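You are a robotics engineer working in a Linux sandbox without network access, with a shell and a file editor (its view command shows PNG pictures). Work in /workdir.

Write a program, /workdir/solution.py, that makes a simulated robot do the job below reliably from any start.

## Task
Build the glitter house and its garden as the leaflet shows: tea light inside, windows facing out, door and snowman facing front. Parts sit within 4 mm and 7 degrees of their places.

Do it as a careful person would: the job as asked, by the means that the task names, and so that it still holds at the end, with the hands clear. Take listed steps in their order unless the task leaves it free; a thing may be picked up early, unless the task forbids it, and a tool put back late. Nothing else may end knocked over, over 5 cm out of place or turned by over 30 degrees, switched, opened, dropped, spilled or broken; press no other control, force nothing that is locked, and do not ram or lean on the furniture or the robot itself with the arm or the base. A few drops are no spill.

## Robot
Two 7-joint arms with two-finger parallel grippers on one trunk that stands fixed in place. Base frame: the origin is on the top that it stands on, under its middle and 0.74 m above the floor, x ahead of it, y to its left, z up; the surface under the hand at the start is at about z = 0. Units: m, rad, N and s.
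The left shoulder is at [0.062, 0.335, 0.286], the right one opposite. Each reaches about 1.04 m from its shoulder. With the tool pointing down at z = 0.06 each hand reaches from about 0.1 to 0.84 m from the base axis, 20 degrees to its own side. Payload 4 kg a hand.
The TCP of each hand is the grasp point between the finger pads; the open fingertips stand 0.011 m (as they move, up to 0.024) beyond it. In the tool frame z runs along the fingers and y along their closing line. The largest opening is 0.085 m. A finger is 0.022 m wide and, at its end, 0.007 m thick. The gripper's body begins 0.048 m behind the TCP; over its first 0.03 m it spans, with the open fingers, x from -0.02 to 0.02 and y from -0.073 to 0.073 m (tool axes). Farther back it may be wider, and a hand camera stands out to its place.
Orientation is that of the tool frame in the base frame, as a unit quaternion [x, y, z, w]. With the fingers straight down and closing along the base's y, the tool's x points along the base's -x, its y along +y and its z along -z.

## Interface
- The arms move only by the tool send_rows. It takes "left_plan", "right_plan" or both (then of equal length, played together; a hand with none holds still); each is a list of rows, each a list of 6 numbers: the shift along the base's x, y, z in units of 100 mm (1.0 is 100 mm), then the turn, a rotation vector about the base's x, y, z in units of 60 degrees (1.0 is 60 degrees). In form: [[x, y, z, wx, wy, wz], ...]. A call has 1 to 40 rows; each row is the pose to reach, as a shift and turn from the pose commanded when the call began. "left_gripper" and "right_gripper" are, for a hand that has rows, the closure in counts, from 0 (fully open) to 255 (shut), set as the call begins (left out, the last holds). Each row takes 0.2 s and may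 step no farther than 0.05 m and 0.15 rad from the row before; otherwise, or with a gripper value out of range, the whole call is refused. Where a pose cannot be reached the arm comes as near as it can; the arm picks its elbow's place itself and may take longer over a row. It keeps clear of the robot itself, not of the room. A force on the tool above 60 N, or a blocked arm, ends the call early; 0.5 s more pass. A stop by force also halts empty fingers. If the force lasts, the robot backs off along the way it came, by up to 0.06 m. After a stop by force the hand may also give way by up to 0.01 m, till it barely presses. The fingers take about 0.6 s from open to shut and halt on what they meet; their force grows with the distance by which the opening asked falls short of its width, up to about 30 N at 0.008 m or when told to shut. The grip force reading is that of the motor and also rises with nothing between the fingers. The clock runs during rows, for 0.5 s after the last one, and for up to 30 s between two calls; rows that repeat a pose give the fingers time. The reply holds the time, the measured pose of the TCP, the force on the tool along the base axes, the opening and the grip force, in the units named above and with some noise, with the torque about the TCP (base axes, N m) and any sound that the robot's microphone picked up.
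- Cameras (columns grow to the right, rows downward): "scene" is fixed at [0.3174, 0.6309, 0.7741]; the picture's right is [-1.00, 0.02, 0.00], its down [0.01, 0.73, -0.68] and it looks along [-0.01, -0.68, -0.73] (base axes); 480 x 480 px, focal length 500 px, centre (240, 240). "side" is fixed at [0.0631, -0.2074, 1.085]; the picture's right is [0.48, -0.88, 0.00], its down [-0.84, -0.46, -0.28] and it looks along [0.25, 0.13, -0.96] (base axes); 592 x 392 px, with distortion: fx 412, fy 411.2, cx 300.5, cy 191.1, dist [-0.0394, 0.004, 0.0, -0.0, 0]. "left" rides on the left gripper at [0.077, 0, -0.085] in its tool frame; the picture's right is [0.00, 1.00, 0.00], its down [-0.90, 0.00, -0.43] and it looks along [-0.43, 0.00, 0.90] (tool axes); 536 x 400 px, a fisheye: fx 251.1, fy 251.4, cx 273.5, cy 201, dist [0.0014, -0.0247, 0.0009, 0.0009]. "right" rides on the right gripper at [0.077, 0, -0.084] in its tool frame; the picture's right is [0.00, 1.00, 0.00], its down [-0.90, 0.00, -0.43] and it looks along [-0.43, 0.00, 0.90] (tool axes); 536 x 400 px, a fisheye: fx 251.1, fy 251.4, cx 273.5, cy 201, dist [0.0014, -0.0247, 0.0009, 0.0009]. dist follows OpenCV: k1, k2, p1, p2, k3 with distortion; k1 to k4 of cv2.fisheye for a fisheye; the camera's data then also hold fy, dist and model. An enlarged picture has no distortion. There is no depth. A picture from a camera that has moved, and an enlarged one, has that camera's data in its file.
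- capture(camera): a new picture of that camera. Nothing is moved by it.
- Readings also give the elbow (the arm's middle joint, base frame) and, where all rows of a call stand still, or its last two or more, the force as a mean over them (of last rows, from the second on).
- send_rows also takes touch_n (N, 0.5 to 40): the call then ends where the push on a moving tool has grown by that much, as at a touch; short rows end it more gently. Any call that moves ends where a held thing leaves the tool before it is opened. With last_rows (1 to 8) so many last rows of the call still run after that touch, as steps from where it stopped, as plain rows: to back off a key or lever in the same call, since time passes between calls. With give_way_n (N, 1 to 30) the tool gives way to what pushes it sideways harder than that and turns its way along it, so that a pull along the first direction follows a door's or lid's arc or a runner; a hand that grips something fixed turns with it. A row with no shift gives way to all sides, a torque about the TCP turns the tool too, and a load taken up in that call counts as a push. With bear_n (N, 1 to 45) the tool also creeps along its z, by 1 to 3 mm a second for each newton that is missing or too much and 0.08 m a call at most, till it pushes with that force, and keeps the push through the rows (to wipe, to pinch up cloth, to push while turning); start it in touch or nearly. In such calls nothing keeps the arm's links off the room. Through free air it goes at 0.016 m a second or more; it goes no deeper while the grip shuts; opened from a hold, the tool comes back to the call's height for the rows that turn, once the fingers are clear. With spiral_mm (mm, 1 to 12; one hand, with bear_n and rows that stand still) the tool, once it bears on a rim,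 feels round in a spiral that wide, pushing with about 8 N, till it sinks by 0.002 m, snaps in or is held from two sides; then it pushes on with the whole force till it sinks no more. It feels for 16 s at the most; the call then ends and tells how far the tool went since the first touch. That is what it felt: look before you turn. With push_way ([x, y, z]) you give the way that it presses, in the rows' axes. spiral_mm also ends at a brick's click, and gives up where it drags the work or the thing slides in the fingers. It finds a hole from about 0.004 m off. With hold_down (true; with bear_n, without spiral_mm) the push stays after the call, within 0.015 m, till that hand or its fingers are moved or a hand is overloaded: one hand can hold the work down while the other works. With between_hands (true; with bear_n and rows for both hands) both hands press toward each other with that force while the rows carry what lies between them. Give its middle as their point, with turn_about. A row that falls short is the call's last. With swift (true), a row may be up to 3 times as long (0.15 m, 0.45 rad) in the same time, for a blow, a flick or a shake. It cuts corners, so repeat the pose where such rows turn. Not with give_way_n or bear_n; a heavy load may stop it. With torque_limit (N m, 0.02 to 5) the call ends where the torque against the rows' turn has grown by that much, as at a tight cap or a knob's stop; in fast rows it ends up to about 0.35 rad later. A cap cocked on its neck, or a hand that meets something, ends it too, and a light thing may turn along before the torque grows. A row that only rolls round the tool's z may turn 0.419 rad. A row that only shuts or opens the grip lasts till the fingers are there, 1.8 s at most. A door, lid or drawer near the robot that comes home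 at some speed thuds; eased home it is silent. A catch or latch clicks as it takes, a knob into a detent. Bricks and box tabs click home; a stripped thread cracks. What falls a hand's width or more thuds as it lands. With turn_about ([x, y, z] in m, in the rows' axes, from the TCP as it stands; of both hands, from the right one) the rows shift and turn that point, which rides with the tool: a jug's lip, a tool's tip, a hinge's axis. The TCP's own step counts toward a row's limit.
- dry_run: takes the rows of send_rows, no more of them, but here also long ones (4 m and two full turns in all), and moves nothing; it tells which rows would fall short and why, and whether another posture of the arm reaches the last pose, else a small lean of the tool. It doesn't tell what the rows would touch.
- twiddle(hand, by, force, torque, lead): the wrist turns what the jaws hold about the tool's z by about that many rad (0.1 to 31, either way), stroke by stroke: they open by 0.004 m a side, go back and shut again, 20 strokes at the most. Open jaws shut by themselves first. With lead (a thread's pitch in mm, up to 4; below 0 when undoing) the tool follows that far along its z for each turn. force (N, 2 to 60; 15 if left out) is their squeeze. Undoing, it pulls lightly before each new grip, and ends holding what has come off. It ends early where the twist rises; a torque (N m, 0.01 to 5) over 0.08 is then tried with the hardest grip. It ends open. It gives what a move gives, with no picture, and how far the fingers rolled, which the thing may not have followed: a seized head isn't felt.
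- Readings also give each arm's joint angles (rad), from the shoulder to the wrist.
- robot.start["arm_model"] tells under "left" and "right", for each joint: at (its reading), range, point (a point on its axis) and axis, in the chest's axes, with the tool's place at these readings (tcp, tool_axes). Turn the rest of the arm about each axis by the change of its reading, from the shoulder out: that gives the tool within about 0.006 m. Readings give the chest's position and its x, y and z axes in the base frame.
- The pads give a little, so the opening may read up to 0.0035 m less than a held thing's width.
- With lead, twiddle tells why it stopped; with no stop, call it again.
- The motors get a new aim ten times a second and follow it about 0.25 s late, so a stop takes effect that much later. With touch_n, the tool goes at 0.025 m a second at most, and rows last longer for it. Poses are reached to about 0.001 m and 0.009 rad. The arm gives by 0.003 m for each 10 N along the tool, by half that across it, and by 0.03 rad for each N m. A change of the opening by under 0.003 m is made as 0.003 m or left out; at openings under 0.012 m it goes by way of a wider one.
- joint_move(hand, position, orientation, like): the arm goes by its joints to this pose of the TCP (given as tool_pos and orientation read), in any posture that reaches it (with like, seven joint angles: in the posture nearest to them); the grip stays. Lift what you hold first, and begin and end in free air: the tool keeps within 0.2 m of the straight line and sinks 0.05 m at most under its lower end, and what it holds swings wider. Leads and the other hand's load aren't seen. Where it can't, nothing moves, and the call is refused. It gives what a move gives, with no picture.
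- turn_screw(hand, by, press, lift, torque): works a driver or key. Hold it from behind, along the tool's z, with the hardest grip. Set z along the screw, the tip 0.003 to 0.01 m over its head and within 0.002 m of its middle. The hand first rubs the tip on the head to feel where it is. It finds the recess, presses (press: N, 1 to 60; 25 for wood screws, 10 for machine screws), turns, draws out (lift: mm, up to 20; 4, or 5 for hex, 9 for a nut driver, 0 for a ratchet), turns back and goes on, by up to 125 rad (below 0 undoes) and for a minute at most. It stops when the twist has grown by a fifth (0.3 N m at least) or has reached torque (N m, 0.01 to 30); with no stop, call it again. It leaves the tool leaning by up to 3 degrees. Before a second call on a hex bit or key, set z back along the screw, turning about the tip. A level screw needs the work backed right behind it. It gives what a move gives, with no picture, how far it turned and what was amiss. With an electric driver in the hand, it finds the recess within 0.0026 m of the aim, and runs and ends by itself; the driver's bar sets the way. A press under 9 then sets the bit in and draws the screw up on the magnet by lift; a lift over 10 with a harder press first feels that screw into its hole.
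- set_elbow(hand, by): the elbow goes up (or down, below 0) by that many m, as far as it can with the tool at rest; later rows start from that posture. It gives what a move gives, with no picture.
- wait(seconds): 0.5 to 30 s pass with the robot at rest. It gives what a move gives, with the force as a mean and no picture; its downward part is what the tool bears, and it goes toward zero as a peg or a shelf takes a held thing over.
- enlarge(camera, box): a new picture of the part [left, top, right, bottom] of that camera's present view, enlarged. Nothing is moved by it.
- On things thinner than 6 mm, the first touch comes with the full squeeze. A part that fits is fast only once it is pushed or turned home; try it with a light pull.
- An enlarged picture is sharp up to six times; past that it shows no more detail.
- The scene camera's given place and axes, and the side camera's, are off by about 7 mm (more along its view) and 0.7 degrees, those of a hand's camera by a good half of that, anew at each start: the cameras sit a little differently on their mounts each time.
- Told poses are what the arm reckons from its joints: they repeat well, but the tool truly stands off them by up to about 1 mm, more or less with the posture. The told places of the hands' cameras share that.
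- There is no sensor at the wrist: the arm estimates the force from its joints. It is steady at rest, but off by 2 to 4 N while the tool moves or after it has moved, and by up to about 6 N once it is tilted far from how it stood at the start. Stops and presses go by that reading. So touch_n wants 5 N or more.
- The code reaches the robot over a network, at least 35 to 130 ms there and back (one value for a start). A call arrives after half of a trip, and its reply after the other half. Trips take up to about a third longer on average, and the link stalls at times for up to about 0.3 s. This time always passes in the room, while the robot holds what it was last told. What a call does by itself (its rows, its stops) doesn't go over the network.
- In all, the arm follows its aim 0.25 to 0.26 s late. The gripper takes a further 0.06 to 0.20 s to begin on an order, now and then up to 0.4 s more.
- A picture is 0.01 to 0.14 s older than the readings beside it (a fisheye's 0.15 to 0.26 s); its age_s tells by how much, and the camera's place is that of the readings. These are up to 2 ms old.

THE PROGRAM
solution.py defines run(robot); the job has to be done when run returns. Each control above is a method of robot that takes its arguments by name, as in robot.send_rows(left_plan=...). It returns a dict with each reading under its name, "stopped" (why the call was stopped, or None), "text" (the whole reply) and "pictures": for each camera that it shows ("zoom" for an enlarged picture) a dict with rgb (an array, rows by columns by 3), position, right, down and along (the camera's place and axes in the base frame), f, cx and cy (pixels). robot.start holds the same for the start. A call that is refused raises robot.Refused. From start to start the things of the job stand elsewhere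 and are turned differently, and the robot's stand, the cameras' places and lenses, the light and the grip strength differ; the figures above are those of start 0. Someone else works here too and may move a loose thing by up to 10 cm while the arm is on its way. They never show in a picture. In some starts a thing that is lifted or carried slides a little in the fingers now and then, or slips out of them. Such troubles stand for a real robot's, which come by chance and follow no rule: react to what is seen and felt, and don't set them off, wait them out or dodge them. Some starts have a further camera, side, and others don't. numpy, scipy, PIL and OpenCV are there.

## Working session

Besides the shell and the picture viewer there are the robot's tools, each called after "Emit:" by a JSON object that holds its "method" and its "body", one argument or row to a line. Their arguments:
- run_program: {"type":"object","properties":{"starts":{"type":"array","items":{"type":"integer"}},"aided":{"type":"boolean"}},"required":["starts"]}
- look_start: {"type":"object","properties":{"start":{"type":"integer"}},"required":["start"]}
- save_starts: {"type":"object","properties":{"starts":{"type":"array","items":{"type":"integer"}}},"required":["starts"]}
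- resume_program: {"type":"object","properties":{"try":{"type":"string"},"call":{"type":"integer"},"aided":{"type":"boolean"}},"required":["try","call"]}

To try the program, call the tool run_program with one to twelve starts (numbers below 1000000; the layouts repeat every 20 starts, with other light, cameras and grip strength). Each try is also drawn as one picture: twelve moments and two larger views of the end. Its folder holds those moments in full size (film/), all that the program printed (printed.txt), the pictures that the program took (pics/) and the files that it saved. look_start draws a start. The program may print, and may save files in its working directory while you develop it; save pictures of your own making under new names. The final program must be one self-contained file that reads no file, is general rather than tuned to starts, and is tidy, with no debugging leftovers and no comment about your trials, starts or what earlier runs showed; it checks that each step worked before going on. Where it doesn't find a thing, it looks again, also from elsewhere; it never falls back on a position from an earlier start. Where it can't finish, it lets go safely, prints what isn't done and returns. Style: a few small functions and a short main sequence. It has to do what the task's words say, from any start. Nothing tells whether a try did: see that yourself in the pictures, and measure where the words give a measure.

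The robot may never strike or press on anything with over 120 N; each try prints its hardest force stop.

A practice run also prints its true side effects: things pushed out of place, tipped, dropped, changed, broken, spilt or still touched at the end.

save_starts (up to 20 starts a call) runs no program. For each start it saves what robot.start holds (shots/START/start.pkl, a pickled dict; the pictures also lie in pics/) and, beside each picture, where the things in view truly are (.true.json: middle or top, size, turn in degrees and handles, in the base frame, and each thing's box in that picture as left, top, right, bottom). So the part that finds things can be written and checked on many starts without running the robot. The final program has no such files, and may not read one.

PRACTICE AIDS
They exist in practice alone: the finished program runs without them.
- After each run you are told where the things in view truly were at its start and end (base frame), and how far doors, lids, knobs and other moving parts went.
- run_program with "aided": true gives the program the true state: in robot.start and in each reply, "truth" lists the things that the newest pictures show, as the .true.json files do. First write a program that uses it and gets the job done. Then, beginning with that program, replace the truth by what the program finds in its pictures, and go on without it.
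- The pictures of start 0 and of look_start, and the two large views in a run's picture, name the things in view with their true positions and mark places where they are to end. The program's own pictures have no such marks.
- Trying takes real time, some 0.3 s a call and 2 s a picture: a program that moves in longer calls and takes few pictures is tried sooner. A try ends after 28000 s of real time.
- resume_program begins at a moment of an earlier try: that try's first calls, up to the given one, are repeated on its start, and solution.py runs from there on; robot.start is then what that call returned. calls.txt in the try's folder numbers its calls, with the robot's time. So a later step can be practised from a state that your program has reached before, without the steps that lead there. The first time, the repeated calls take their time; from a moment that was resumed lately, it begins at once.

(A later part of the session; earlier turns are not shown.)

```bash
cd /workdir; cat src/a_geometry.py src/b_models.py
```

```text
"""Builds the glitter house and its garden in the leaflet's order.

Every thing is modelled as a few convex solids. The hand cameras find the things by matching these models
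to their pictures, and grips and paths are chosen by testing a model of the hand against them.
Lengths are in mm, angles in degrees unless said otherwise, poses are 4 x 4 matrices.
"""
import copy
import heapq
import itertools
from collections import Counter, namedtuple
from functools import lru_cache

import cv2
import numpy as np
from numpy.linalg import inv, norm
from scipy.ndimage import gaussian_filter1d
from scipy.spatial import ConvexHull
from scipy.spatial.transform import Rotation

UP = np.array([0.0, 0.0, 1.0])


class Trouble(Exception):
    """A step did not work out."""


class Stuck(Exception):
    """The job cannot be finished."""


class Lost(Trouble):
    """A thing is not where it was thought to be."""

    def __str__(self):
        return f"the {self.args[0].name} is not seen"


# ---------------------------------------------------------------- geometry

def frame(position, rotation=np.eye(3)):
    T = np.eye(4)
    T[:3, :3], T[:3, 3] = rotation, position
    return T


def pose(x=0, y=0, z=0, yaw=0, pitch=0, roll=0):
    return frame((x, y, z), Rotation.from_euler("ZYX", (yaw, pitch, roll), degrees=True).as_matrix())


def nudge(d):
    """The pose of a shift d[:3] and a rotation vector d[3:]."""
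    return frame(d[:3], cv2.Rodrigues(np.radians(d[3:]))[0])


def shifted(T, by):
    return frame(T[:3, 3] + by, T[:3, :3])


def moved(T, points):
    return points @ T[:3, :3].T + T[:3, 3]


def unit(v):
    return v / (norm(v, axis=-1, keepdims=True) + 1e-12)


def angle(a, b):
    return np.degrees(np.arccos(np.clip(np.sum(a * b, axis=-1), -1, 1)))


def turn_between(A, B):
    return np.degrees(Rotation.from_matrix(A[:3, :3].T @ B[:3, :3]).magnitude())


def yaw_of(T):
    return np.degrees(np.arctan2(T[1, 0], T[0, 0]))


def box(xs, ys, zs):
    return np.array(list(itertools.product(xs, ys, zs)), float)


def plate(outline, ys=(-1.5, 1.5)):
    return np.array([(x, y, z) for x, z in outline for y in ys], float)


def lathe(profile, sides=18, at=(0, 0)):
    turns = np.arange(sides) * 2 * np.pi / sides
    return np.array([(at[0] + r * np.cos(t), at[1] + r * np.sin(t), z) for r, z in profile for t in turns])


def mirrored(points):
    return points * (-1, 1, 1)


def rod(a, b, radius):
    along = unit(np.subtract(b, a))
    side = unit(np.cross(along, (0.31, 0.83, 0.46)))
    ring = lathe([(radius, 0)], 10) @ np.array([side, np.cross(along, side), along])
    return np.vstack([ring + a, ring + b])


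class Solid:
    """A convex body of one colour, as the planes of its faces."""

    def __init__(self, colour, corners):
        self.colour, self.corners, self.hull = colour, corners, ConvexHull(corners)
        _, first = np.unique(np.round(self.hull.equations, 4), axis=0, return_index=True)
        self.planes = self.hull.equations[first]
        self.middle = (corners.min(0) + corners.max(0)) / 2
        self.radius = norm(corners - self.middle, axis=1).max()

    def distance(self, points):
        return (points @ self.planes[:, :3].T + self.planes[:, 3]).max(1)

    def pierce(self, origin, rays):
        """Where rays enter each plane and where they leave it."""
        slope = rays @ self.planes[:, :3].T + 1e-12
        reach = -(self.planes[:, :3] @ origin + self.planes[:, 3]) / slope
        return np.where(slope < 0, reach, -np.inf), np.where(slope > 0, reach, np.inf)

    def edge_points(self, spacing):
        """Rows of: point, direction, and the normals of the two faces that meet there."""
        rows, normals = [], self.hull.equations[:, :3]
        for i, corners in enumerate(self.hull.simplices):
            for k, j in enumerate(self.hull.neighbors[i]):
                a, b = self.corners[np.delete(corners, k)]
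                if j > i and normals[i] @ normals[j] < 0.9999 and norm(b - a) > 0.5:
                    n = max(1, round(norm(b - a) / spacing))
                    rows += [[*(a + (b - a) * (s + 0.5) / n), *unit(b - a), *normals[i], *normals[j]] for s in range(n)]
        return np.array(rows)

    def face_points(self, spacing):
        """Rows of: point and normal, spread evenly over the surface."""
        a, b, c = self.corners[self.hull.simplices].transpose(1, 0, 2)
        area = np.cumsum(norm(np.cross(b - a, c - a), axis=1) / 2)
        k = np.arange(max(1, round(area[-1] / spacing ** 2)))
        face = np.searchsorted(area, (k + 0.5) / len(k) * area[-1])
        u, v = np.sqrt(k * 0.7548777 % 1)[:, None], (k * 0.5698403 % 1)[:, None]
        return np.hstack([(1 - u) * a[face] + u * (1 - v) * b[face] + u * v * c[face], self.hull.equations[face, :3]])


class Shape:
    """Solids that make up one thing, less its hollows, with points on its outer faces and edges."""

    def __init__(self, pieces, spacing=None, hollows=()):
        self.solids, self.hollows = ([Solid(colour, corners) for colour, corners in group] for group in (pieces, hollows))
        self.corners = np.vstack([s.corners for s in self.solids])
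        self.middle = (self.corners.min(0) + self.corners.max(0)) / 2
        self.radius = norm(self.corners - self.middle, axis=1).max()
        if spacing:
            faces = [self.outside(s.face_points(spacing), s, 0.01) for s in self.solids]
            self.faces, self.spacing = np.vstack(faces), spacing
            self.colours = np.concatenate([np.full(len(f), s.colour) for f, s in zip(faces, self.solids)])
            self.edges = np.vstack([self.outside(s.edge_points(spacing / 2), s, -0.2) for s in self.solids])
            self.cloud = np.vstack([self.faces[:, :3], self.edges[::2, :3], self.corners])
            for hollow in self.hollows:
                rim = hollow.edge_points(spacing / 3)
                rim = rim[rim[:, 2] > hollow.corners[:, 2].max() - 0.01]
                walls = np.where(rim[:, 8:9] > 0.99, rim[:, 9:], rim[:, 6:9])
                self.edges = np.vstack([self.edges, np.column_stack([rim[:, :6], np.tile(UP, (len(rim), 1)), -walls])])
            self.outline = self.corners[ConvexHull(self.corners).vertices]

    def outside(self, rows, own, margin):
        for solid in self.solids:
            if solid is not own and len(rows):
                rows = rows[solid.distance(rows[:, :3]) > margin]
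        return rows

    def distance(self, other, T, limit):
        """The distance, up to a limit, to another shape at the pose T."""
        middle, points = moved(T, other.middle), None
        if norm(middle - self.middle) < self.radius + other.radius + limit:
            for solid in self.solids:
                if solid.distance(middle[None])[0] < other.radius + limit:
                    points = moved(T, other.cloud) if points is None else points
                    limit = min(limit, solid.distance(points).min())
        return limit


class Thing:
    """A shape at a pose, T. It moves along with its carrier."""

    rests, freedom, faint = None, (10, 10, 0, 0, 0, 4), False

    def __init__(self, name, shape, T=np.eye(4), carrier=None):
        self.name, self.shape = name, shape
        self.put(T, carrier)

    def put(self, T, carrier=None):
        self.carrier, self.local = carrier, T if carrier is None else inv(carrier.T) @ T

    T = property(lambda self: self.local if self.carrier is None else self.carrier.T @ self.local,
                 lambda self, T: self.put(T, self.carrier))

    def rides_on(self, other):
        return self.carrier is other or isinstance(self.carrier, Thing) and self.carrier.rides_on(other)

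    def pose_on(self, other):
        return self.local if self.carrier is other else self.carrier.pose_on(other) @ self.local

    def middle(self):
        return moved(self.T, self.shape.middle)

    def slots(self):
        """Poses in which something would hold it upright."""
        return []

    def settle(self):
        pass


def cast(origin, rays, things):
    """First hits of unit rays: their distance, colour and normal."""
    reach, colour, normal = np.full(len(rays), np.inf), np.full(len(rays), UNKNOWN), np.zeros((len(rays), 3))

    def passing(o, d, body):
        to = body.middle - o
        return np.flatnonzero(d @ to > np.sqrt(to @ to - body.radius ** 2) if to @ to > body.radius ** 2 else np.ones(len(d)))

    for thing in things:
        R, o, d = thing.T[:3, :3], moved(inv(thing.T), origin), rays @ thing.T[:3, :3]
        near, hits = passing(o, d, thing.shape), np.zeros(len(rays), bool)
        for solid in thing.shape.solids if len(near) else ():
            k = near[passing(o, d[near], solid)]
            if len(k):
                entries, exits = solid.pierce(o, d[k])
                hit = (0 < entries.max(1)) & (entries.max(1) < np.minimum(exits.min(1), reach[k]))
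                k, entries = k[hit], entries[hit]
                hits[k], reach[k], colour[k], normal[k] = True, entries.max(1), solid.colour, solid.planes[entries.argmax(1), :3] @ R.T
        for hollow in thing.shape.hollows if hits.any() else ():
            k = np.flatnonzero(hits)[passing(o, d[hits], hollow)]
            k = k[hollow.distance(o + d[k] * reach[k, None]) < 0.01]
            exits = hollow.pierce(o, d[k])[1]
            reach[k], colour[k], normal[k] = exits.min(1), hollow.colour, -hollow.planes[exits.argmin(1), :3] @ R.T
    return reach, colour, normal

# ---------------------------------------------------------------- the kit

WHITE, CREAM, BEIGE, RED, BRICK, GREEN, TEAL, BLACK, AMBER, ORANGE, BROWN, WOOD, RACK, SLOT, ROBOT, UNKNOWN = range(16)

BASE_TOP, SLOT_FLOOR, RACK_TOP, RACK_SLOT_FLOOR, NOSE_HEIGHT = 20.0, 7.0, 18.0, 6.0, 7.8
BOARDS = ("base", "wall rack", "tree rack")
GABLE = [(-45, 0), (45, 0), (45, 74), (0, 119), (-45, 74)]


def rack_shape(width, depth):
    return Shape([(RACK, box((-width / 2, width / 2), (-depth / 2, depth / 2), (0, RACK_TOP)))], 5)


def leaflet_shape():
    return Shape([(CREAM, np.array([(x, y, z) for x in (-212, 212) for y, z in ((0, 0), (148, 257), (200, 0))]))], 10)


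def tray_shape():
    sides = [box((-135, 135), (112, 115), (0, 52)), box((132, 135), (-115, 115), (0, 52))]
    return Shape([(CREAM, p) for side in sides for p in (side, side * (-1, -1, 1))]
                 + [(CREAM, box((-132, 132), (-112, 112), (0, 4))), (RED, lathe([(80, 4), (70, 35), (30, 55)], 24))], 8)


def base_shape():
    slots = [(0, -2, 90.6, 3.6), (0, 66, 90.6, 3.6), (-42.5, 32, 3.6, 60.6), (42.5, 32, 3.6, 60.6),
             (-100, 40, 26.6, 3.6), (-100, 40, 3.6, 26.6), (100, 34, 26.6, 3.6), (100, 34, 3.6, 26.6),
             (-78, -70, 90.6, 3.6), (78, -70, 90.6, 3.6), (-72, -30, 8.6, 8.6), (68, -28, 10.6, 10.6)]

    def cavity(x, y, dx, dy, *levels):
        return np.vstack([box((x - dx / 2 - wider, x + dx / 2 + wider), (y - dy / 2 - wider, y + dy / 2 + wider), (z,)) for wider, z in levels])

    chamfers = [(WHITE, cavity(*slot, (0, BASE_TOP - 1.2), (1.2, BASE_TOP))) for slot in slots]
    stones = [(BEIGE, lathe([(8, 20), (8, 20.3)], 10, at)) for at in ((3, -18), (-3, -36), (3, -54), (-3, -72))]
    shape = Shape([(WHITE, box((-140, 140), (-85, 85), (0, BASE_TOP))), (WHITE, lathe([(23.1, 20), (23.1, 25.8)], 24, (0, 32))), *stones], 5,
                  chamfers + [(SLOT, cavity(*slot, (0, SLOT_FLOOR), (0, BASE_TOP - 1.2))) for slot in slots])
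    shape.edges = shape.edges[shape.edges[:, 2] > BASE_TOP - 1.5]  # the sides take on the table's colour, which blurs the lower edges
    return shape


def painted(colour, xs, zs, layer):
    return colour, box(xs, (-1.5 - 0.02 * layer, -1.48 - 0.02 * layer), zs)


def wall_shape(outline, windows, extras=()):
    panes = [painted(colour, (x - 9 + rim, x + 9 - rim), (z - 11 + rim, z + 11 - rim), 1 + rim / 2)
             for x, z in windows for colour, rim in ((CREAM, 0), (AMBER, 2))]
    return Shape([(CREAM, plate(outline, (-1.48, 1.48))), (RED, plate(outline, (-1.5, -1.48))), (BEIGE, plate(outline, (1.48, 1.5))),
                  *panes, *extras], 3)


def door_wall_shape():
    return wall_shape(GABLE, [(-29.5, 42), (29.5, 42), (0, 86)], [
        painted(CREAM, (-12, 12), (13, 55), 1), painted(GREEN, (-10, 10), (15, 53), 2), (WHITE, box((-15, 15), (-9.5, -1.5), (57, 60)))])


def tree_shape(colour, slot_from_top):
    tiers = [(0, 13, 22, 13), (22, 29, 48, 17), (48, 24, 51.7, 22.3), (51.7, 22.3, 74, 12), (74, 18, 102, 5.5)]
    pieces = []
    for z0, w0, z1, w1 in tiers:
        if (z0 > 50) == slot_from_top:
            half = plate([(1.8, z0), (w0, z0), (w1, z1), (1.8, z1)])
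            pieces += [half, mirrored(half)]
        else:
            pieces.append(plate([(-w0, z0), (w0, z0), (w1, z1), (-w1, z1)]))
    return Shape([(colour, p) for p in pieces], 3)


def fence_shape():
    pickets = [plate([(x - 4, 18), (x + 4, 18), (x + 4, 42.8), (x, 47.8), (x - 4, 42.8)]) for x in np.linspace(-41, 41, 7)]
    rails = [box((-45, 45), (-1.5, 1.5), zs) for zs in ((0, 18), (31, 37))]
    return Shape([(BROWN, p) for p in pickets + rails], 3)


def roof_shape():
    slope = plate([(0, 51.5), (51.5, 0), (52, 0), (52, 4), (0, 56)], (-44, 44))
    ribs = [plate([(0, 45.5), (45.5, 0), (51.5, 0), (0, 51.5)], ys) for ys in ((-42, -39), (39, 42))]
    halves = [(WHITE, p) for half in [slope] + ribs for p in (half, mirrored(half))]
    return Shape(halves + [(BRICK, plate([(12, 44), (30, 26), (30, 78), (12, 78)], (-1, 17))),
                           (WHITE, box((11.2, 30.8), (-1.8, 17.8), (78, 80.6)))], 3)


def lamp_shape():
    def square(*levels):
        return np.vstack([box((-h, h), (-h, h), (z,)) for h, z in levels])
    return Shape([(BLACK, square((4.8, 0), (4.8, 26))), (BLACK, square((2.65, 26), (2.65, 66.7))),
                  (AMBER, square((7.8, 66.7), (7.8, 84))), (BLACK, square((9.8, 84), (1.6, 93.2)))], 2)


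def tea_light_shape():
    return Shape([(CREAM, lathe([(18.3, 0), (19, 0.7), (19, 17.3), (18.3, 18)], 24)),
                  (AMBER, lathe([(2.5, 18), (4.5, 23), (3.8, 29), (1, 37)], 10))], 2)


def body_shape():
    return Shape([(WOOD, lathe([(3, 0), (4, 1), (4, 12.5)], 12)), (WOOD, lathe([(2.5, 40), (2.5, 47), (1.6, 49)], 12)),
                  (CREAM, lathe([(9.5, 12.5), (13.8, 17.5), (15, 25.3), (13.8, 31.5), (9.2, 37.7)])),
                  (RED, lathe([(10.3, 37.7), (9.5, 40)]))], 1.6)


def head_shape():
    return Shape([(CREAM, lathe([(7, 0), (10, 3.5), (11, 8.8), (10.3, 13.3), (7.5, 17)])),
                  (BLACK, lathe([(12, 17), (12, 18.5)])), (BLACK, lathe([(7.5, 18.5), (7.5, 29.8)])),
                  (ORANGE, moved(pose(z=NOSE_HEIGHT, roll=90), lathe([(2, 10.3), (0.2, 17.3)], 8)))], 1.4)


Grip = namedtuple("Grip", "T width cost dip", defaults=[0])  # dip: how much farther the hand goes in, to be sure of a thin edge


def fingertip(gap):
    """How far the fingers reach beyond the TCP."""
    return 24.5 - 57.15 + np.sqrt(57.15 ** 2 - (gap / 2 - 6) ** 2)


def pinches(width, lowest, across=(0,), leans=range(-45, 46, 15), spins=(0,), at=(0, 0), cost=0):
    """Poses of the hand on an upright part, with the pads reaching down to the lowest level."""
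    grips = []
    for x, lean, spin, flip in itertools.product(across, leans, spins, (0, 180)):
        pad = pose(x, 0, lowest + 11 * (abs(np.sin(np.radians(lean))) + np.cos(np.radians(lean))), pitch=180 + lean)
        grips.append(Grip(pose(*at, yaw=spin) @ pad @ pose(z=11 - fingertip(width), yaw=flip), width, cost + (lean / 15) ** 2 + abs(x) / 6))
    return grips


def edge_pinches(width, middle, closing, depth=1.5, sides=(0, 180)):
    """Poses of the hand on a part that lies on its face, with the fingertips down to a depth past its middle plane."""
    return [Grip(pose(*middle, yaw=side) @ pose(roll=-90) @ pose(z=depth - 1.3 - fingertip(width), yaw=closing + flip), width, 0, 1.3)
            for side in sides for flip in (0, 180)]


def waist_pinches(width, levels, depth):
    """Poses of the hand all round a part that rolls, with the fingertips down to a depth past its axis."""
    return [Grip(pose(z=level, yaw=spin, pitch=lean) @ pose(z=depth - fingertip(width), yaw=flip), width, 2 + k + abs(spin) / 5)
            for k, level in enumerate(levels) for lean, spin, flip in itertools.product(range(0, 360, 15), (0, -20, 20, -35, 35), (0, 180))]


def circling(rim):
    """A way down past a rim at some height over the seat, in narrowing circles: the chamfers do not guide a part that is pushed straight."""
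    return [pose(z=rim + 0.8 - 3.6 * share, yaw=60 * k) @ pose(2 - 1.1 * share, yaw=-60 * k) for k, share in enumerate(np.linspace(0, 1, 24))]


def hooking():
    """The roof's way down: its back rib first draws the back gable upright, as the gables may lean apart."""
    return [pose(0, y, 50 + z, roll=roll) @ pose(z=-50) for y, z, roll in ((3.5, 12, -5), (3.5, 4, -5), (-2.5, 4, -5), (-2.5, 1, 0))]


class Part(Thing):
    """A piece of the kit: where it sits on its support, by which turns it may sit there, and how it can be gripped.

    rests lists how it may lie about: the tilt of its axis, and by how much it may be rolled about that.
    Spare grips serve only to pick it up, to be gripped anew.
    """

    def __init__(self, name, shape, support, seat, grips, turns=(0,), rests=((90, 0), (-90, 0)), rack=None, slot=np.eye(4)):
        super().__init__(name, shape, slot, rack)
        self.support, self.seats, self.grips, self.rests = support, [seat @ pose(yaw=turn) for turn in turns], grips, rests
        self.round, self.rack, self.rack_slots = len(turns) > 4, rack, [slot, slot @ pose(yaw=180)] * bool(rack)
        self.rolls, self.spare_grips, self.watched_from = rests[1][0] in range(80, 91), [], []
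        self.freedom, self.pauses, self.way_in, self.slack = (4, 4, 4, 5, 5, 0 if self.rolls else 6), [18], circling(13), (4.5, 7)

    def slots(self):
        return [self.rack.T @ slot for slot in self.rack_slots] + [self.support.T @ seat for seat in self.seats]

    def level(self):
        """The turn about its own axis that makes a grip close level on a round part, however it lies."""
        return pose(yaw=np.degrees(np.arctan2(self.T[2, 1], self.T[2, 0])) * self.rolls)

    def straightened(self):
        """Its pose, less a slight lean: gripped at that lean, it would jam in its slot."""
        return pose(*self.T[:3, 3], yaw_of(self.T)) if angle(self.T[:3, 2], UP) < 4 else self.T

    def sits_in(self, support, seat):
        goal = support.T @ seat
        turn = angle(self.T[:3, 2], goal[:3, 2]) if self.round else turn_between(self.T, goal)
        return norm(self.middle() - moved(goal, self.shape.middle)) < self.slack[0] and turn < self.slack[1]

    def settle(self):
        """Lets it ride on what it now sits in, and tells whether that is its support."""
        places = [(self.support, seat) for seat in self.seats] + [(self.rack, slot) for slot in self.rack_slots]
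        self.carrier, self.local = next((place for place in places if self.sits_in(*place)), (None, self.T))
        return self.carrier is self.support


def kit(base, wall_rack, tree_rack):
    """The parts in the leaflet's order."""
    around, side = range(0, 360, 30), [(-30, 0), (30, 0), (30, 72), (-30, 72)]

    def racked(name, shape, seat, grips, rack, slot, turns=(0,), support=base):
        return Part(name, shape, support, seat, grips, turns, rack=rack, slot=pose(*slot, RACK_SLOT_FLOOR))

    def slot(x, y, yaw=0):
        return pose(x, y, SLOT_FLOOR, yaw)

    light = Part("tea light", tea_light_shape(), base, pose(0, 32, BASE_TOP),
                 pinches(38, 8.5, (0, 4), (0, 15, 30, 45, 60), around), around, [(0, 0), (90, 0), (133, 0)])
    gables = [racked("back wall", wall_shape(GABLE, [(-20, 45), (20, 45)]), slot(0, 66, 180), pinches(3, 88), wall_rack, (-51, 91)),
              racked("door wall", door_wall_shape(), slot(0, -2), pinches(3, 88), wall_rack, (-51, 39))]
    sides = [racked(f"{name} wall", wall_shape(side, [(-14, 45), (14, 45)]), slot(42.5 * sign, 32, 90 * sign), pinches(3, 52, (0, -7, 7)),
                    wall_rack, (61, y)) for name, sign, y in (("left", -1, 39), ("right", 1, 91))]
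    roof = Part("roof", roof_shape(), base, pose(0, 32, 74.5), pinches(20, 60, spins=(0, 90), at=(21, 8)),
                rests=[(0, 0), (11, 180), (90, 0), (-90, 0), (105, 180), (130, 180)])
    greens = [racked(f"{name} green tree half", tree_shape(GREEN, True), slot(*at), pinches(3, 72), tree_rack, (-68.5, y), (0, 180))
              for name, at, y in (("left", (-100, 40), -84.5), ("right", (100, 34), -28.5))]
    teals = [racked(f"{name} teal tree half", tree_shape(TEAL, False), np.eye(4), pinches(3, 68, (-16.5, 16.5)), tree_rack, (-68.5, y),
                    (90, -90), green) for name, green, y in zip(("left", "right"), greens, (27.5, 83.5))]
    lamp = racked("street lamp", lamp_shape(), slot(68, -28), pinches(20, 68, spins=(0, 90)), tree_rack, (87.5, -74.5), (0, 180, 90, -90))
    body = Part("snowman body", body_shape(), base, pose(-72, -30, 8.5),
                pinches(30, 16, (0, 4), (0, 15, 30, 45, 60), around), around, [(0, 0), (90, 0), (59, 0), (115, 0)])
    head = Part("snowman head", head_shape(), body, pose(z=40), pinches(15, 20, (0, 3, 6), (0, 15, 30, 45, 60), around),
                rests=[(0, 0), (85, 180)])
    fences = [racked(f"{name} fence", fence_shape(), slot(x, -70), pinches(3, 24, (0, -14, 14, -27, 27, -36, 36)), wall_rack, (-51, y), (0, 180))
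              for name, x, y in (("left", -78, -21), ("right", 78, -76))]
    gables[1].spare_grips = edge_pinches(30, (0, 0, 58.5), 90, -1.5, [0])
    lamp.spare_grips = edge_pinches(10, (0, 0, 12), 90, 4, range(0, 360, 90))
    roof.spare_grips = [grip._replace(T=pose(yaw=side) @ pose(36, 0, 17.8, 0, 135) @ pose(yaw=90) @ grip.T)
                        for side in (0, 180) for grip in pinches(3, 0, (0, -20, 20))]
    light.way_in, body.way_in, head.way_in, roof.way_in, roof.slack = circling(5.8), circling(11.5), [], hooking(), (3.5, 3)
    light.spare_grips, body.spare_grips = waist_pinches(38, (9, 3, 15), 7), waist_pinches(30, (25,), 8)
    head.spare_grips = waist_pinches(22, (8.8,), 6)
    for wall in sides:
        wall.spare_grips = edge_pinches(60, (0, 0, 14), 90)
    for half in greens + teals:
        half.spare_grips = edge_pinches(26, (0, 0, 9), 90)
    for teal in teals:
        teal.pauses = [56, 18]
    for fence in fences:
        fence.spare_grips = [grip for x in (-34, -20.5, 20.5, 34) for grip in edge_pinches(46, (x, 0, 23), 0)]
        fence.rack_slots += [slot for gable in gables for slot in gable.rack_slots]
    return [light, *gables, *sides, roof, *greens, *teals, lamp, body, head, *fences]
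```

```bash
cd /workdir; cat src/d_robot.py src/e_routes.py src/g_planning.py
```

```text
# ---------------------------------------------------------------- the robot

DOWN = pose(pitch=180)
UPPER_ARM, FOREARM, WRIST, OPEN = 420.0, 314.0, 310.0, 85.6


@lru_cache(None)
def hand_shape(gap):
    inner, tip, knuckle = gap / 2, fingertip(gap), 62 + gap * 0.155

    def level(z, half_width, y0, y1):
        return box((-half_width, half_width), (y0, y1), (z,))

    finger = [np.vstack([level(tip, 11, inner, inner + 7), level(tip - 6.5, 11.5, inner, inner + 12.5),
                         level(tip - 39, 12.5, inner, inner + 12.5)]),
              np.vstack([level(tip - 39, 19, inner + 1, inner + 18), level(tip - 46, 19, inner, inner + 31), level(-60, 19, 5, 25)]),
              np.vstack([level(tip - 46, 14, inner + 10, inner + 31), level(gap * 0.3 - 60, 14, knuckle - 15, knuckle),
                         level(-92, 14, 20, knuckle), level(-110, 14, 20, 40)])]
    body = [np.vstack([level(-48, 19, -20, 20), level(-97, 32, -38, 38)]), lathe([(39, -97), (39, -135), (47, -160), (47, -350)], 12),
            box((-56, -30), (-16, 16), (-121, -82)), box((30, 88), (-15, 15), (-125, -89)), box((30, 82), (-46, 46), (-172, -133))]
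    return Shape([(ROBOT, p) for p in finger + [f * (1, -1, 1) for f in finger] + body], 14)


def pads_shape(gap):
    """The finger pads as their own camera sees them."""
    tip = fingertip(gap)
    pad = np.array([(x, y, z) for x, y in ((-11, 0), (9, 0), (11, 1.2), (11, 7.5), (-11, 7.5)) for z in (-37.5, 0)])
    finger = [(BLACK, pad), (ROBOT, box((-12, 12), (7, 14), (-45, -5))), (ROBOT, box((-19, 19), (-1, 20), (-70, -35)))]
    return Shape([(colour, (p + (0, gap / 2, tip)) * (1, side, 1)) for colour, p in finger for side in (1, -1)], 1.5)


@lru_cache(None)
def trunk():
    columns = [lathe([(48, 0), (48, 200), (55, 290), (40, 345)], 16, (60, y)) for y in (-331, 331)]
    mast = [lathe([(45, 0), (45, 90)], 12), box((-130, 60), (-28, 28), (90, 135)), box((-130, 25), (-22, 22), (135, 700))]
    return [Thing("trunk", Shape([(ROBOT, p)], 5)) for p in columns + mast]


def tool_pose(x, y, z, yaw, pitch):
    """At yaw 0 the hand's camera looks away from the robot; pitch lifts its gaze."""
    return pose(x, y, z, yaw, -pitch) @ DOWN


class Arm:
    """One arm with its gripper and camera."""

    def __init__(self, robot, side):
        self.robot, self.side, self.sign = robot, side, 1 if side == "left" else -1
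        self.shoulder = np.add(robot.start["chest position"], robot.start["arm_model"][side]["point"][1]) * 1000
        self.read(robot.start)
        self.lens = robot.start["pictures"][side]
        self.mount = inv(self.T) @ camera_pose(self.lens)
        self.correction, self.white, self.width = np.eye(4), np.full(3, 200.0), OPEN
        self.home = tool_pose(450, 400 * self.sign, 330, -90 * self.sign, 0)

    def read(self, reply):
        position, turn, gap, elbow = (np.array(reply[f"{self.side}_{k}"]) for k in ("tool_pos", "orientation", "finger_gap", "elbow"))
        self.T = frame(position * 1000, Rotation.from_quat(turn).as_matrix())
        self.gap, self.elbow = float(np.clip(gap * 1000, 0, OPEN)), elbow * 1000
        return reply["stopped"]

    def call(self, control, **arguments):
        try:
            return getattr(self.robot, control)(**arguments)
        except self.robot.Refused as refusal:
            raise Trouble(f"{control} was refused: {refusal}") from refusal

    def links(self, T, elbow):
        return Shape([(ROBOT, rod(moved(T, -WRIST * UP), elbow, 48)), (ROBOT, rod(elbow, self.shoulder, 55))], 30)

    def parts(self):
        return [Thing("hand", hand_shape(round(self.gap)), self.T), Thing("links", self.links(self.T, self.elbow))]

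    def waypoint(self, T):
        """Position, lean and yaw of a pose, and the twist of the wrist there. The yaw never wraps within the wrist's range."""
        lean = unit(np.cross(-UP, T[:3, 2]))[:2] * angle(-UP, T[:3, 2])
        x, y, _ = T[:3, 1] @ nudge(np.r_[0, 0, 0, lean, 0])[:3, :3]
        ahead, left, _ = moved(T, -WRIST * UP) - self.shoulder
        neutral = np.degrees(np.arctan2(left, ahead)) + 180
        twist = (np.degrees(np.arctan2(-x, y)) - neutral + 180) % 360 - 180
        return np.r_[T[:3, 3], lean, neutral + twist], twist

    def raised_elbow(self, T):
        to_wrist = moved(T, -WRIST * UP) - self.shoulder
        along = min(UPPER_ARM, (UPPER_ARM ** 2 - FOREARM ** 2 + to_wrist @ to_wrist) / (2 * norm(to_wrist)))
        up = unit(UP - unit(to_wrist) * unit(to_wrist)[2])
        return self.shoulder + unit(to_wrist) * along + up * np.sqrt(max(0, UPPER_ARM ** 2 - along ** 2))

    def strain(self, T):
        """How near a pose is to the limits of the arm, which lie at 1."""
        wrist = moved(T, -WRIST * UP)
        bend = angle(unit(wrist - self.raised_elbow(T)), T[:3, 2])
        return max(abs(self.waypoint(T)[1]) / 155, bend / 112, abs(norm(wrist - self.shoulder) - 485) / 222)

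    def effort(self, T):
        strain = self.strain(T)
        return (max(0, strain - 0.6) * 12) ** 2 + norm(T[:2, 3] - self.home[:2, 3]) / 150 if strain < 1 else np.inf

    def line(self, start, goal, step=46):
        """Poses from start (left out) to goal, a row apart."""
        a, b = self.waypoint(start)[0], self.waypoint(goal)[0]
        count = int(max(norm((b - a)[:3]) / step, (1.6 * norm((b - a)[3:5]) + abs(b - a)[5]) / 8.2)) + 1
        return [nudge(np.r_[w[:5], 0]) @ pose(yaw=w[5]) @ DOWN for w in np.linspace(a, b, count + 1)[1:]]

    def rows(self, poses):
        rows, turn = [], np.zeros(3)
        for T in poses:
            short = Rotation.from_matrix(T[:3, :3] @ self.T[:3, :3].T).as_rotvec()
            turn = min(short, short - 2 * np.pi * unit(short), key=lambda way: norm(way - turn))
            rows.append([*((T[:3, 3] - self.T[:3, 3]) / 100).tolist(), *(turn * 3 / np.pi).tolist()])
        return rows

    def reaches(self, poses):
        rows = self.rows(poses)[::-1][::len(poses) // 40 + 1][::-1]
        try:
            return "fall short" not in self.call("dry_run", **{f"{self.side}_plan": rows})["text"]
        except Trouble:
            return False

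    def follow(self, poses, gap=None, **options):
        """Moves through the poses and rests at the last. Returns why it stopped early, if it did."""
        poses = [*poses, poses[-1]]
        if gap is not None:
            options[f"{self.side}_gripper"] = int(np.clip(round(255 * (1 - gap / OPEN)), 0, 255))
        while poses:
            count = next((k for k, T in enumerate(poses) if k == 40 or turn_between(self.T, T) > 170), len(poses))
            stopped = self.read(self.call("send_rows", **{f"{self.side}_plan": self.rows(poses[:count])}, **options))
            if stopped:
                return stopped
            if norm(self.T[:3, 3] - poses[count - 1][:3, 3]) > 8 or turn_between(self.T, poses[count - 1]) > 4:
                return "the arm fell short"
            poses = poses[count:]
        return None

    def go(self, poses, gap=None):
        stopped = self.follow(poses, gap)
        if stopped:
            raise Trouble(stopped)

    def glide(self, goal, step=12):
        self.go(self.line(self.T, goal, step))

    def fingers(self, gap):
        self.go([self.T] * 3, gap)

    def holds(self):
        """Shuts the fingers, and tells whether they halt at the width of what they are to hold."""
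        self.follow([self.T] * 3, 0)
        return abs(self.gap - self.width) < (1.6 if self.width < 5 else 3.5)

    def reset_posture(self):
        self.read(self.call("joint_move", hand=self.side, position=(self.home[:3, 3] / 1000).tolist(),
                            orientation=Rotation.from_matrix(self.home[:3, :3]).as_quat().tolist(), like=[-0.17, 0.2, 0, 1.55, 0, 1.4, -1.4]))

    def camera(self):
        return self.T @ self.mount

    def picture(self, point, radius):
        """An enlarged picture of what lies within the radius of a point."""
        x, y, z = moved(inv(self.camera()), point)
        half = np.clip(np.arctan2(radius, norm((x, y, z))) * self.lens["f"], 16, 130)
        centre = unit(np.array([x, y])) * np.arctan2(np.hypot(x, y), z) * self.lens["f"] + (self.lens["cx"], self.lens["cy"])
        centre = np.clip(centre, half, np.array(self.lens["rgb"].shape[1::-1]) - half)
        return self.call("enlarge", camera=self.side, box=[int(v) for v in (*centre - half, *centre + half)])["pictures"]["zoom"]

    def locate_camera(self):
        """Finds where the camera truly sits on the hand, by the open fingers."""
        view, pads = View(self.picture(self.T[:3, 3], 50), self), Thing("pads", pads_shape(self.gap), self.T)
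        balance_white(self, [view])
        refine([view], [(pads, np.zeros(6))], [], (12, 8, 4, 2, 1, 0.6), [([view], (6, 6, 6, 0, 0, 0))])
        self.correction = inv(view.told) @ view.local


# ---------------------------------------------------------------- finding ways

CRUISE, MARGIN = 175.0, 20.0


def best_first(options, *penalties):
    """The options, given as (cost, option), by rising cost; the slow penalties are added only where they matter."""
    queue = sorted((cost, k, 0, option) for k, (cost, option) in enumerate(options))
    while queue and queue[0][0] < np.inf:
        cost, k, stage, option = heapq.heappop(queue)
        if stage == len(penalties):
            yield option
        else:
            heapq.heappush(queue, (cost + penalties[stage](option), k, stage + 1, option))


class Hand:
    """An arm's hand at some opening, with what it holds (a shape and its pose in the hand), among obstacles."""

    def __init__(self, arm, gap, obstacles, load=None):
        self.arm, self.obstacles = arm, [(t.shape, inv(t.T)) for t in obstacles]
        self.bodies = [(hand_shape(round(gap)), np.eye(4))] + [load] * bool(load)

    def clearance(self, T, limit=MARGIN):
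        limit = min(limit, self.lowest(T))
        for (body, local), (shape, back) in itertools.product(self.bodies, self.obstacles):
            there = back @ T @ local
            limit = body.distance(shape, inv(there), limit) if shape.radius < min(100, body.radius) else shape.distance(body, there, limit)
        return limit

    def lowest(self, T):
        return min(moved(T @ local, body.outline)[:, 2].min() for body, local in self.bodies)

    def passes(self, poses, margin):
        return all(self.arm.strain(T) < 1.05 for T in poses) and all(self.clearance(T, margin) >= margin for T in poses)

    def ways_out(self, T):
        """Poses at cruising height that can be reached straight from T, without coming closer to anything."""
        rise, margin = CRUISE - self.lowest(T), min(8, self.clearance(T) - 0.7)
        if rise < 1:
            yield T
            return
        back = -T[:3, 2]
        for way in (back, UP, back + UP, *(2 * UP + pose(yaw=yaw)[:3, 0] for yaw in range(0, 360, 45))):
            goal = shifted(T, way / max(way[2], 0.4) * rise)
            if self.passes(self.arm.line(T, goal, 10), margin):
                yield goal

    def retreat(self, T):
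        """The direction in which to back away from T."""
        way = (next(self.ways_out(T), shifted(T, UP)) - T)[:3, 3]
        return unit(way) if way.any() else -T[:3, 2]

    def routes(self, start, goal):
        """Ways from start to goal: out of the tight place, across at cruising height, and in."""
        rng, line = np.random.default_rng(0), self.arm.line
        outs, ins = (list(itertools.islice(self.ways_out(T), 2)) for T in (start, goal))
        for attempt in range(40 * bool(outs and ins)):
            a, b = outs[attempt // 2 % len(outs)], ins[attempt % len(ins)]
            across = line(a, b)
            if attempt >= 4:
                via = shifted(across[rng.integers(len(across))], rng.uniform((-60, -120, 0), (160, 120, 100)))
                across = line(a, via) + line(via, b)
            if self.passes(across, min(self.clearance(a), self.clearance(b)) - 1):
                yield line(start, a, 22) + across + line(b, goal, 22)


# ---------------------------------------------------------------- choosing grips

PLAY, BACK_OFF, LIFT, MEETING_HEIGHT = 12.0, 60.0, 22.0, 290.0
Plan = namedtuple("Plan", "arm grip support seat giver", defaults=[None])


def hand_pose(plan, height=0):
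    """The pose of the hand that holds the part at a height over the plan's seat."""
    return plan.support.T @ pose(z=height) @ plan.seat @ plan.grip.T


def hover_height(plan, part, obstacles):
    """The least height over the seat from which on the part and the hand are clear of everything."""
    hand = Hand(plan.arm, plan.grip.width, obstacles, (part.shape, inv(plan.grip.T)))
    clear = [hand.clearance(hand_pose(plan, height), 5) >= 5 for height in range(8, 160, 3)]
    return next((8 + 3 * k for k in range(len(clear)) if all(clear[k:k + 10])), 160)


class Planner:
    """Finds the arm, grip and seat for a part that leave the most room and strain the least."""

    def __init__(self, cell, part):
        self.cell, self.part, self.rooms = cell, part, {}
        self.holder = part.carrier if part.carrier in cell.arms else None
        self.obstacles = {arm: cell.obstacles(arm, part, self.holder) for arm in cell.arms}

    def tightness(self, arm, width, T):
        """A cost for the want of room round a grip at the pose T: open, and shut on the way straight up."""
        key = arm, width, *np.round(T[:3] * (50, 50, 50, 1)).flat
        if key not in self.rooms:
            least, shut = Hand(arm, width + PLAY, self.obstacles[arm]).clearance(T, 8), Hand(arm, width, self.obstacles[arm])
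            for rise in range(0, 60, 12):
                least = shut.clearance(shifted(T, rise * UP), least) if least > 1 else 0
            self.rooms[key] = least
        return 60 / self.rooms[key] - 60 / 8 if self.rooms[key] > 1 else np.inf

    def tight_at_start(self, plan):
        return 0 if self.holder else self.tightness(plan.arm, plan.grip.width, self.part.T @ plan.grip.T)

    def tight_at_end(self, plan):
        return self.tightness(plan.arm, plan.grip.width, hand_pose(plan))

    def takes(self, grips):
        """The ways to take the part as it is now, as cost, arm and grip."""
        if self.holder:
            return [(0, self.holder, Grip(inv(self.part.local), self.holder.width, 0))]
        grips = [grip._replace(T=self.part.level() @ grip.T) for grip in grips]
        return [(grip.cost + arm.effort(self.part.T @ grip.T), arm, grip) for arm in self.cell.arms for grip in grips]

    def plans(self, takes, support, seats):
        plans = [(cost + 4 * k * (len(seats) < 5), Plan(arm, grip, support, seat))
                 for cost, arm, grip in takes if cost < np.inf for k, seat in enumerate(seats)]
        return [(cost + plan.arm.effort(hand_pose(plan)), plan) for cost, plan in plans]

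    def workable(self, plan):
        """Whether the arm has a clear way to the part, on to the seat and out again."""
        arm, grip, part, obstacles = plan.arm, plan.grip, self.part, self.obstacles[plan.arm]
        rest, seat = plan.giver.seat if plan.giver else part.T, plan.support.T @ plan.seat
        hover, loaded = hover_height(plan, part, obstacles), Hand(arm, grip.width, obstacles, (part.shape, inv(grip.T)))
        start, over, low, goal = rest @ grip.T, *(hand_pose(plan, height) for height in (hover + BACK_OFF, hover, 0))

        def empty(place):
            return Hand(arm, grip.width + PLAY, obstacles + [Thing(part.name, part.shape, place)])

        there = [start] if arm is self.holder else next(empty(rest).routes(arm.T, start), None)
        across = there and loaded.passes(arm.line(over, low, 15), 3) and next(loaded.routes(shifted(start, LIFT * UP), over), None)
        out = across and list(itertools.islice(empty(seat).ways_out(goal), 1))
        return out and arm.reaches(there + across + [goal] + out)

    def best(self, grips, support, seats, *penalties):
        ranked = best_first(self.plans(self.takes(grips), support, seats), self.tight_at_start, self.tight_at_end, *penalties)
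        return next(filter(self.workable, itertools.islice(ranked, 20)), None)

    def direct(self):
        return self.best(self.part.grips, self.part.support, self.part.seats)

    def dead_end(self, plan):
        """A cost that bars a stopover from which the part cannot go straight to its seat."""
        key = plan.seat.tobytes()
        if key not in self.rooms:
            onward = copy.copy(self)
            onward.part, onward.holder = copy.copy(self.part), None
            onward.part.put(plan.support.T @ plan.seat)
            self.rooms[key] = 0 if onward.direct() else np.inf
        return self.rooms[key]

    def by_stopover(self):
        grips = self.part.grips + self.part.spare_grips
        return next(filter(None, (self.best(grips, *stopover, self.dead_end) for stopover in self.cell.stopovers(self.part))), None)

    def meetings(self, give, take):
        """Pairs of a cost and the taker's plan, for poses in which one hand can hold the part out to the other."""
        a, b = give.grip.T, take.grip.T
        giving, taking = (hand_shape(round(plan.grip.width + PLAY)) for plan in (give, take))
        between = [inv(a) @ b @ pose(z=-back) for back in (0, 20, 40)]
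        if angle(a[:3, 2], b[:3, 2]) < 55 or any(min(giving.distance(taking, T, 6), taking.distance(giving, inv(T), 6)) < 6 for T in between):
            return []
        up, left = -unit(a[:3, 2] + b[:3, 2]), unit(b[:3, 2] - a[:3, 2]) * give.arm.sign
        upright = frame((0, 0, 0), np.array([np.cross(left, up), left, up])) @ frame(-(a[:3, 3] + b[:3, 3]) / 2)
        seats = [pose(x, y, MEETING_HEIGHT, yaw, pitch) @ upright
                 for x, y, yaw, pitch in itertools.product((260, 380), (-120, 0, 120), (0, -30, 30), (0, -30))]
        costs = [give.arm.effort(seat @ a) + take.arm.effort(seat @ b) for seat in seats]
        return [(costs[k], take._replace(giver=give._replace(seat=seats[k]))) for k in np.argsort(costs)[:2]]

    def handed_over(self):
        part, pairs = self.part, []
        gives = [(cost, Plan(arm, grip, self.cell.table, None)) for cost, arm, grip in self.takes(part.spare_grips + part.grips)]
        for arm in self.cell.arms:
            own = list(itertools.islice(best_first([(c, p) for c, p in gives if p.arm is not arm], self.tight_at_start), 8))
            seated = self.plans([(grip.cost, arm, grip) for grip in part.grips * bool(own)], part.support, part.seats)
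            for k, take in enumerate(itertools.islice(best_first(seated, self.tight_at_end), 12)):
                pairs += [(cost + 2 * j + k + self.tight_at_start(give) + self.tight_at_end(take) + give.arm.effort(part.T @ give.grip.T), plan)
                          for j, give in enumerate(own) for cost, plan in self.meetings(give, take)]
        return next((p for p in itertools.islice(best_first(pairs), 20) if self.workable(p.giver) and self.workable(p)), None)

    def choose(self):
        """Straight to the seat if that can be done; else to a place where it can be gripped anew, or by way of the other hand."""
        return self.direct() or self.by_stopover() or self.handed_over()
```

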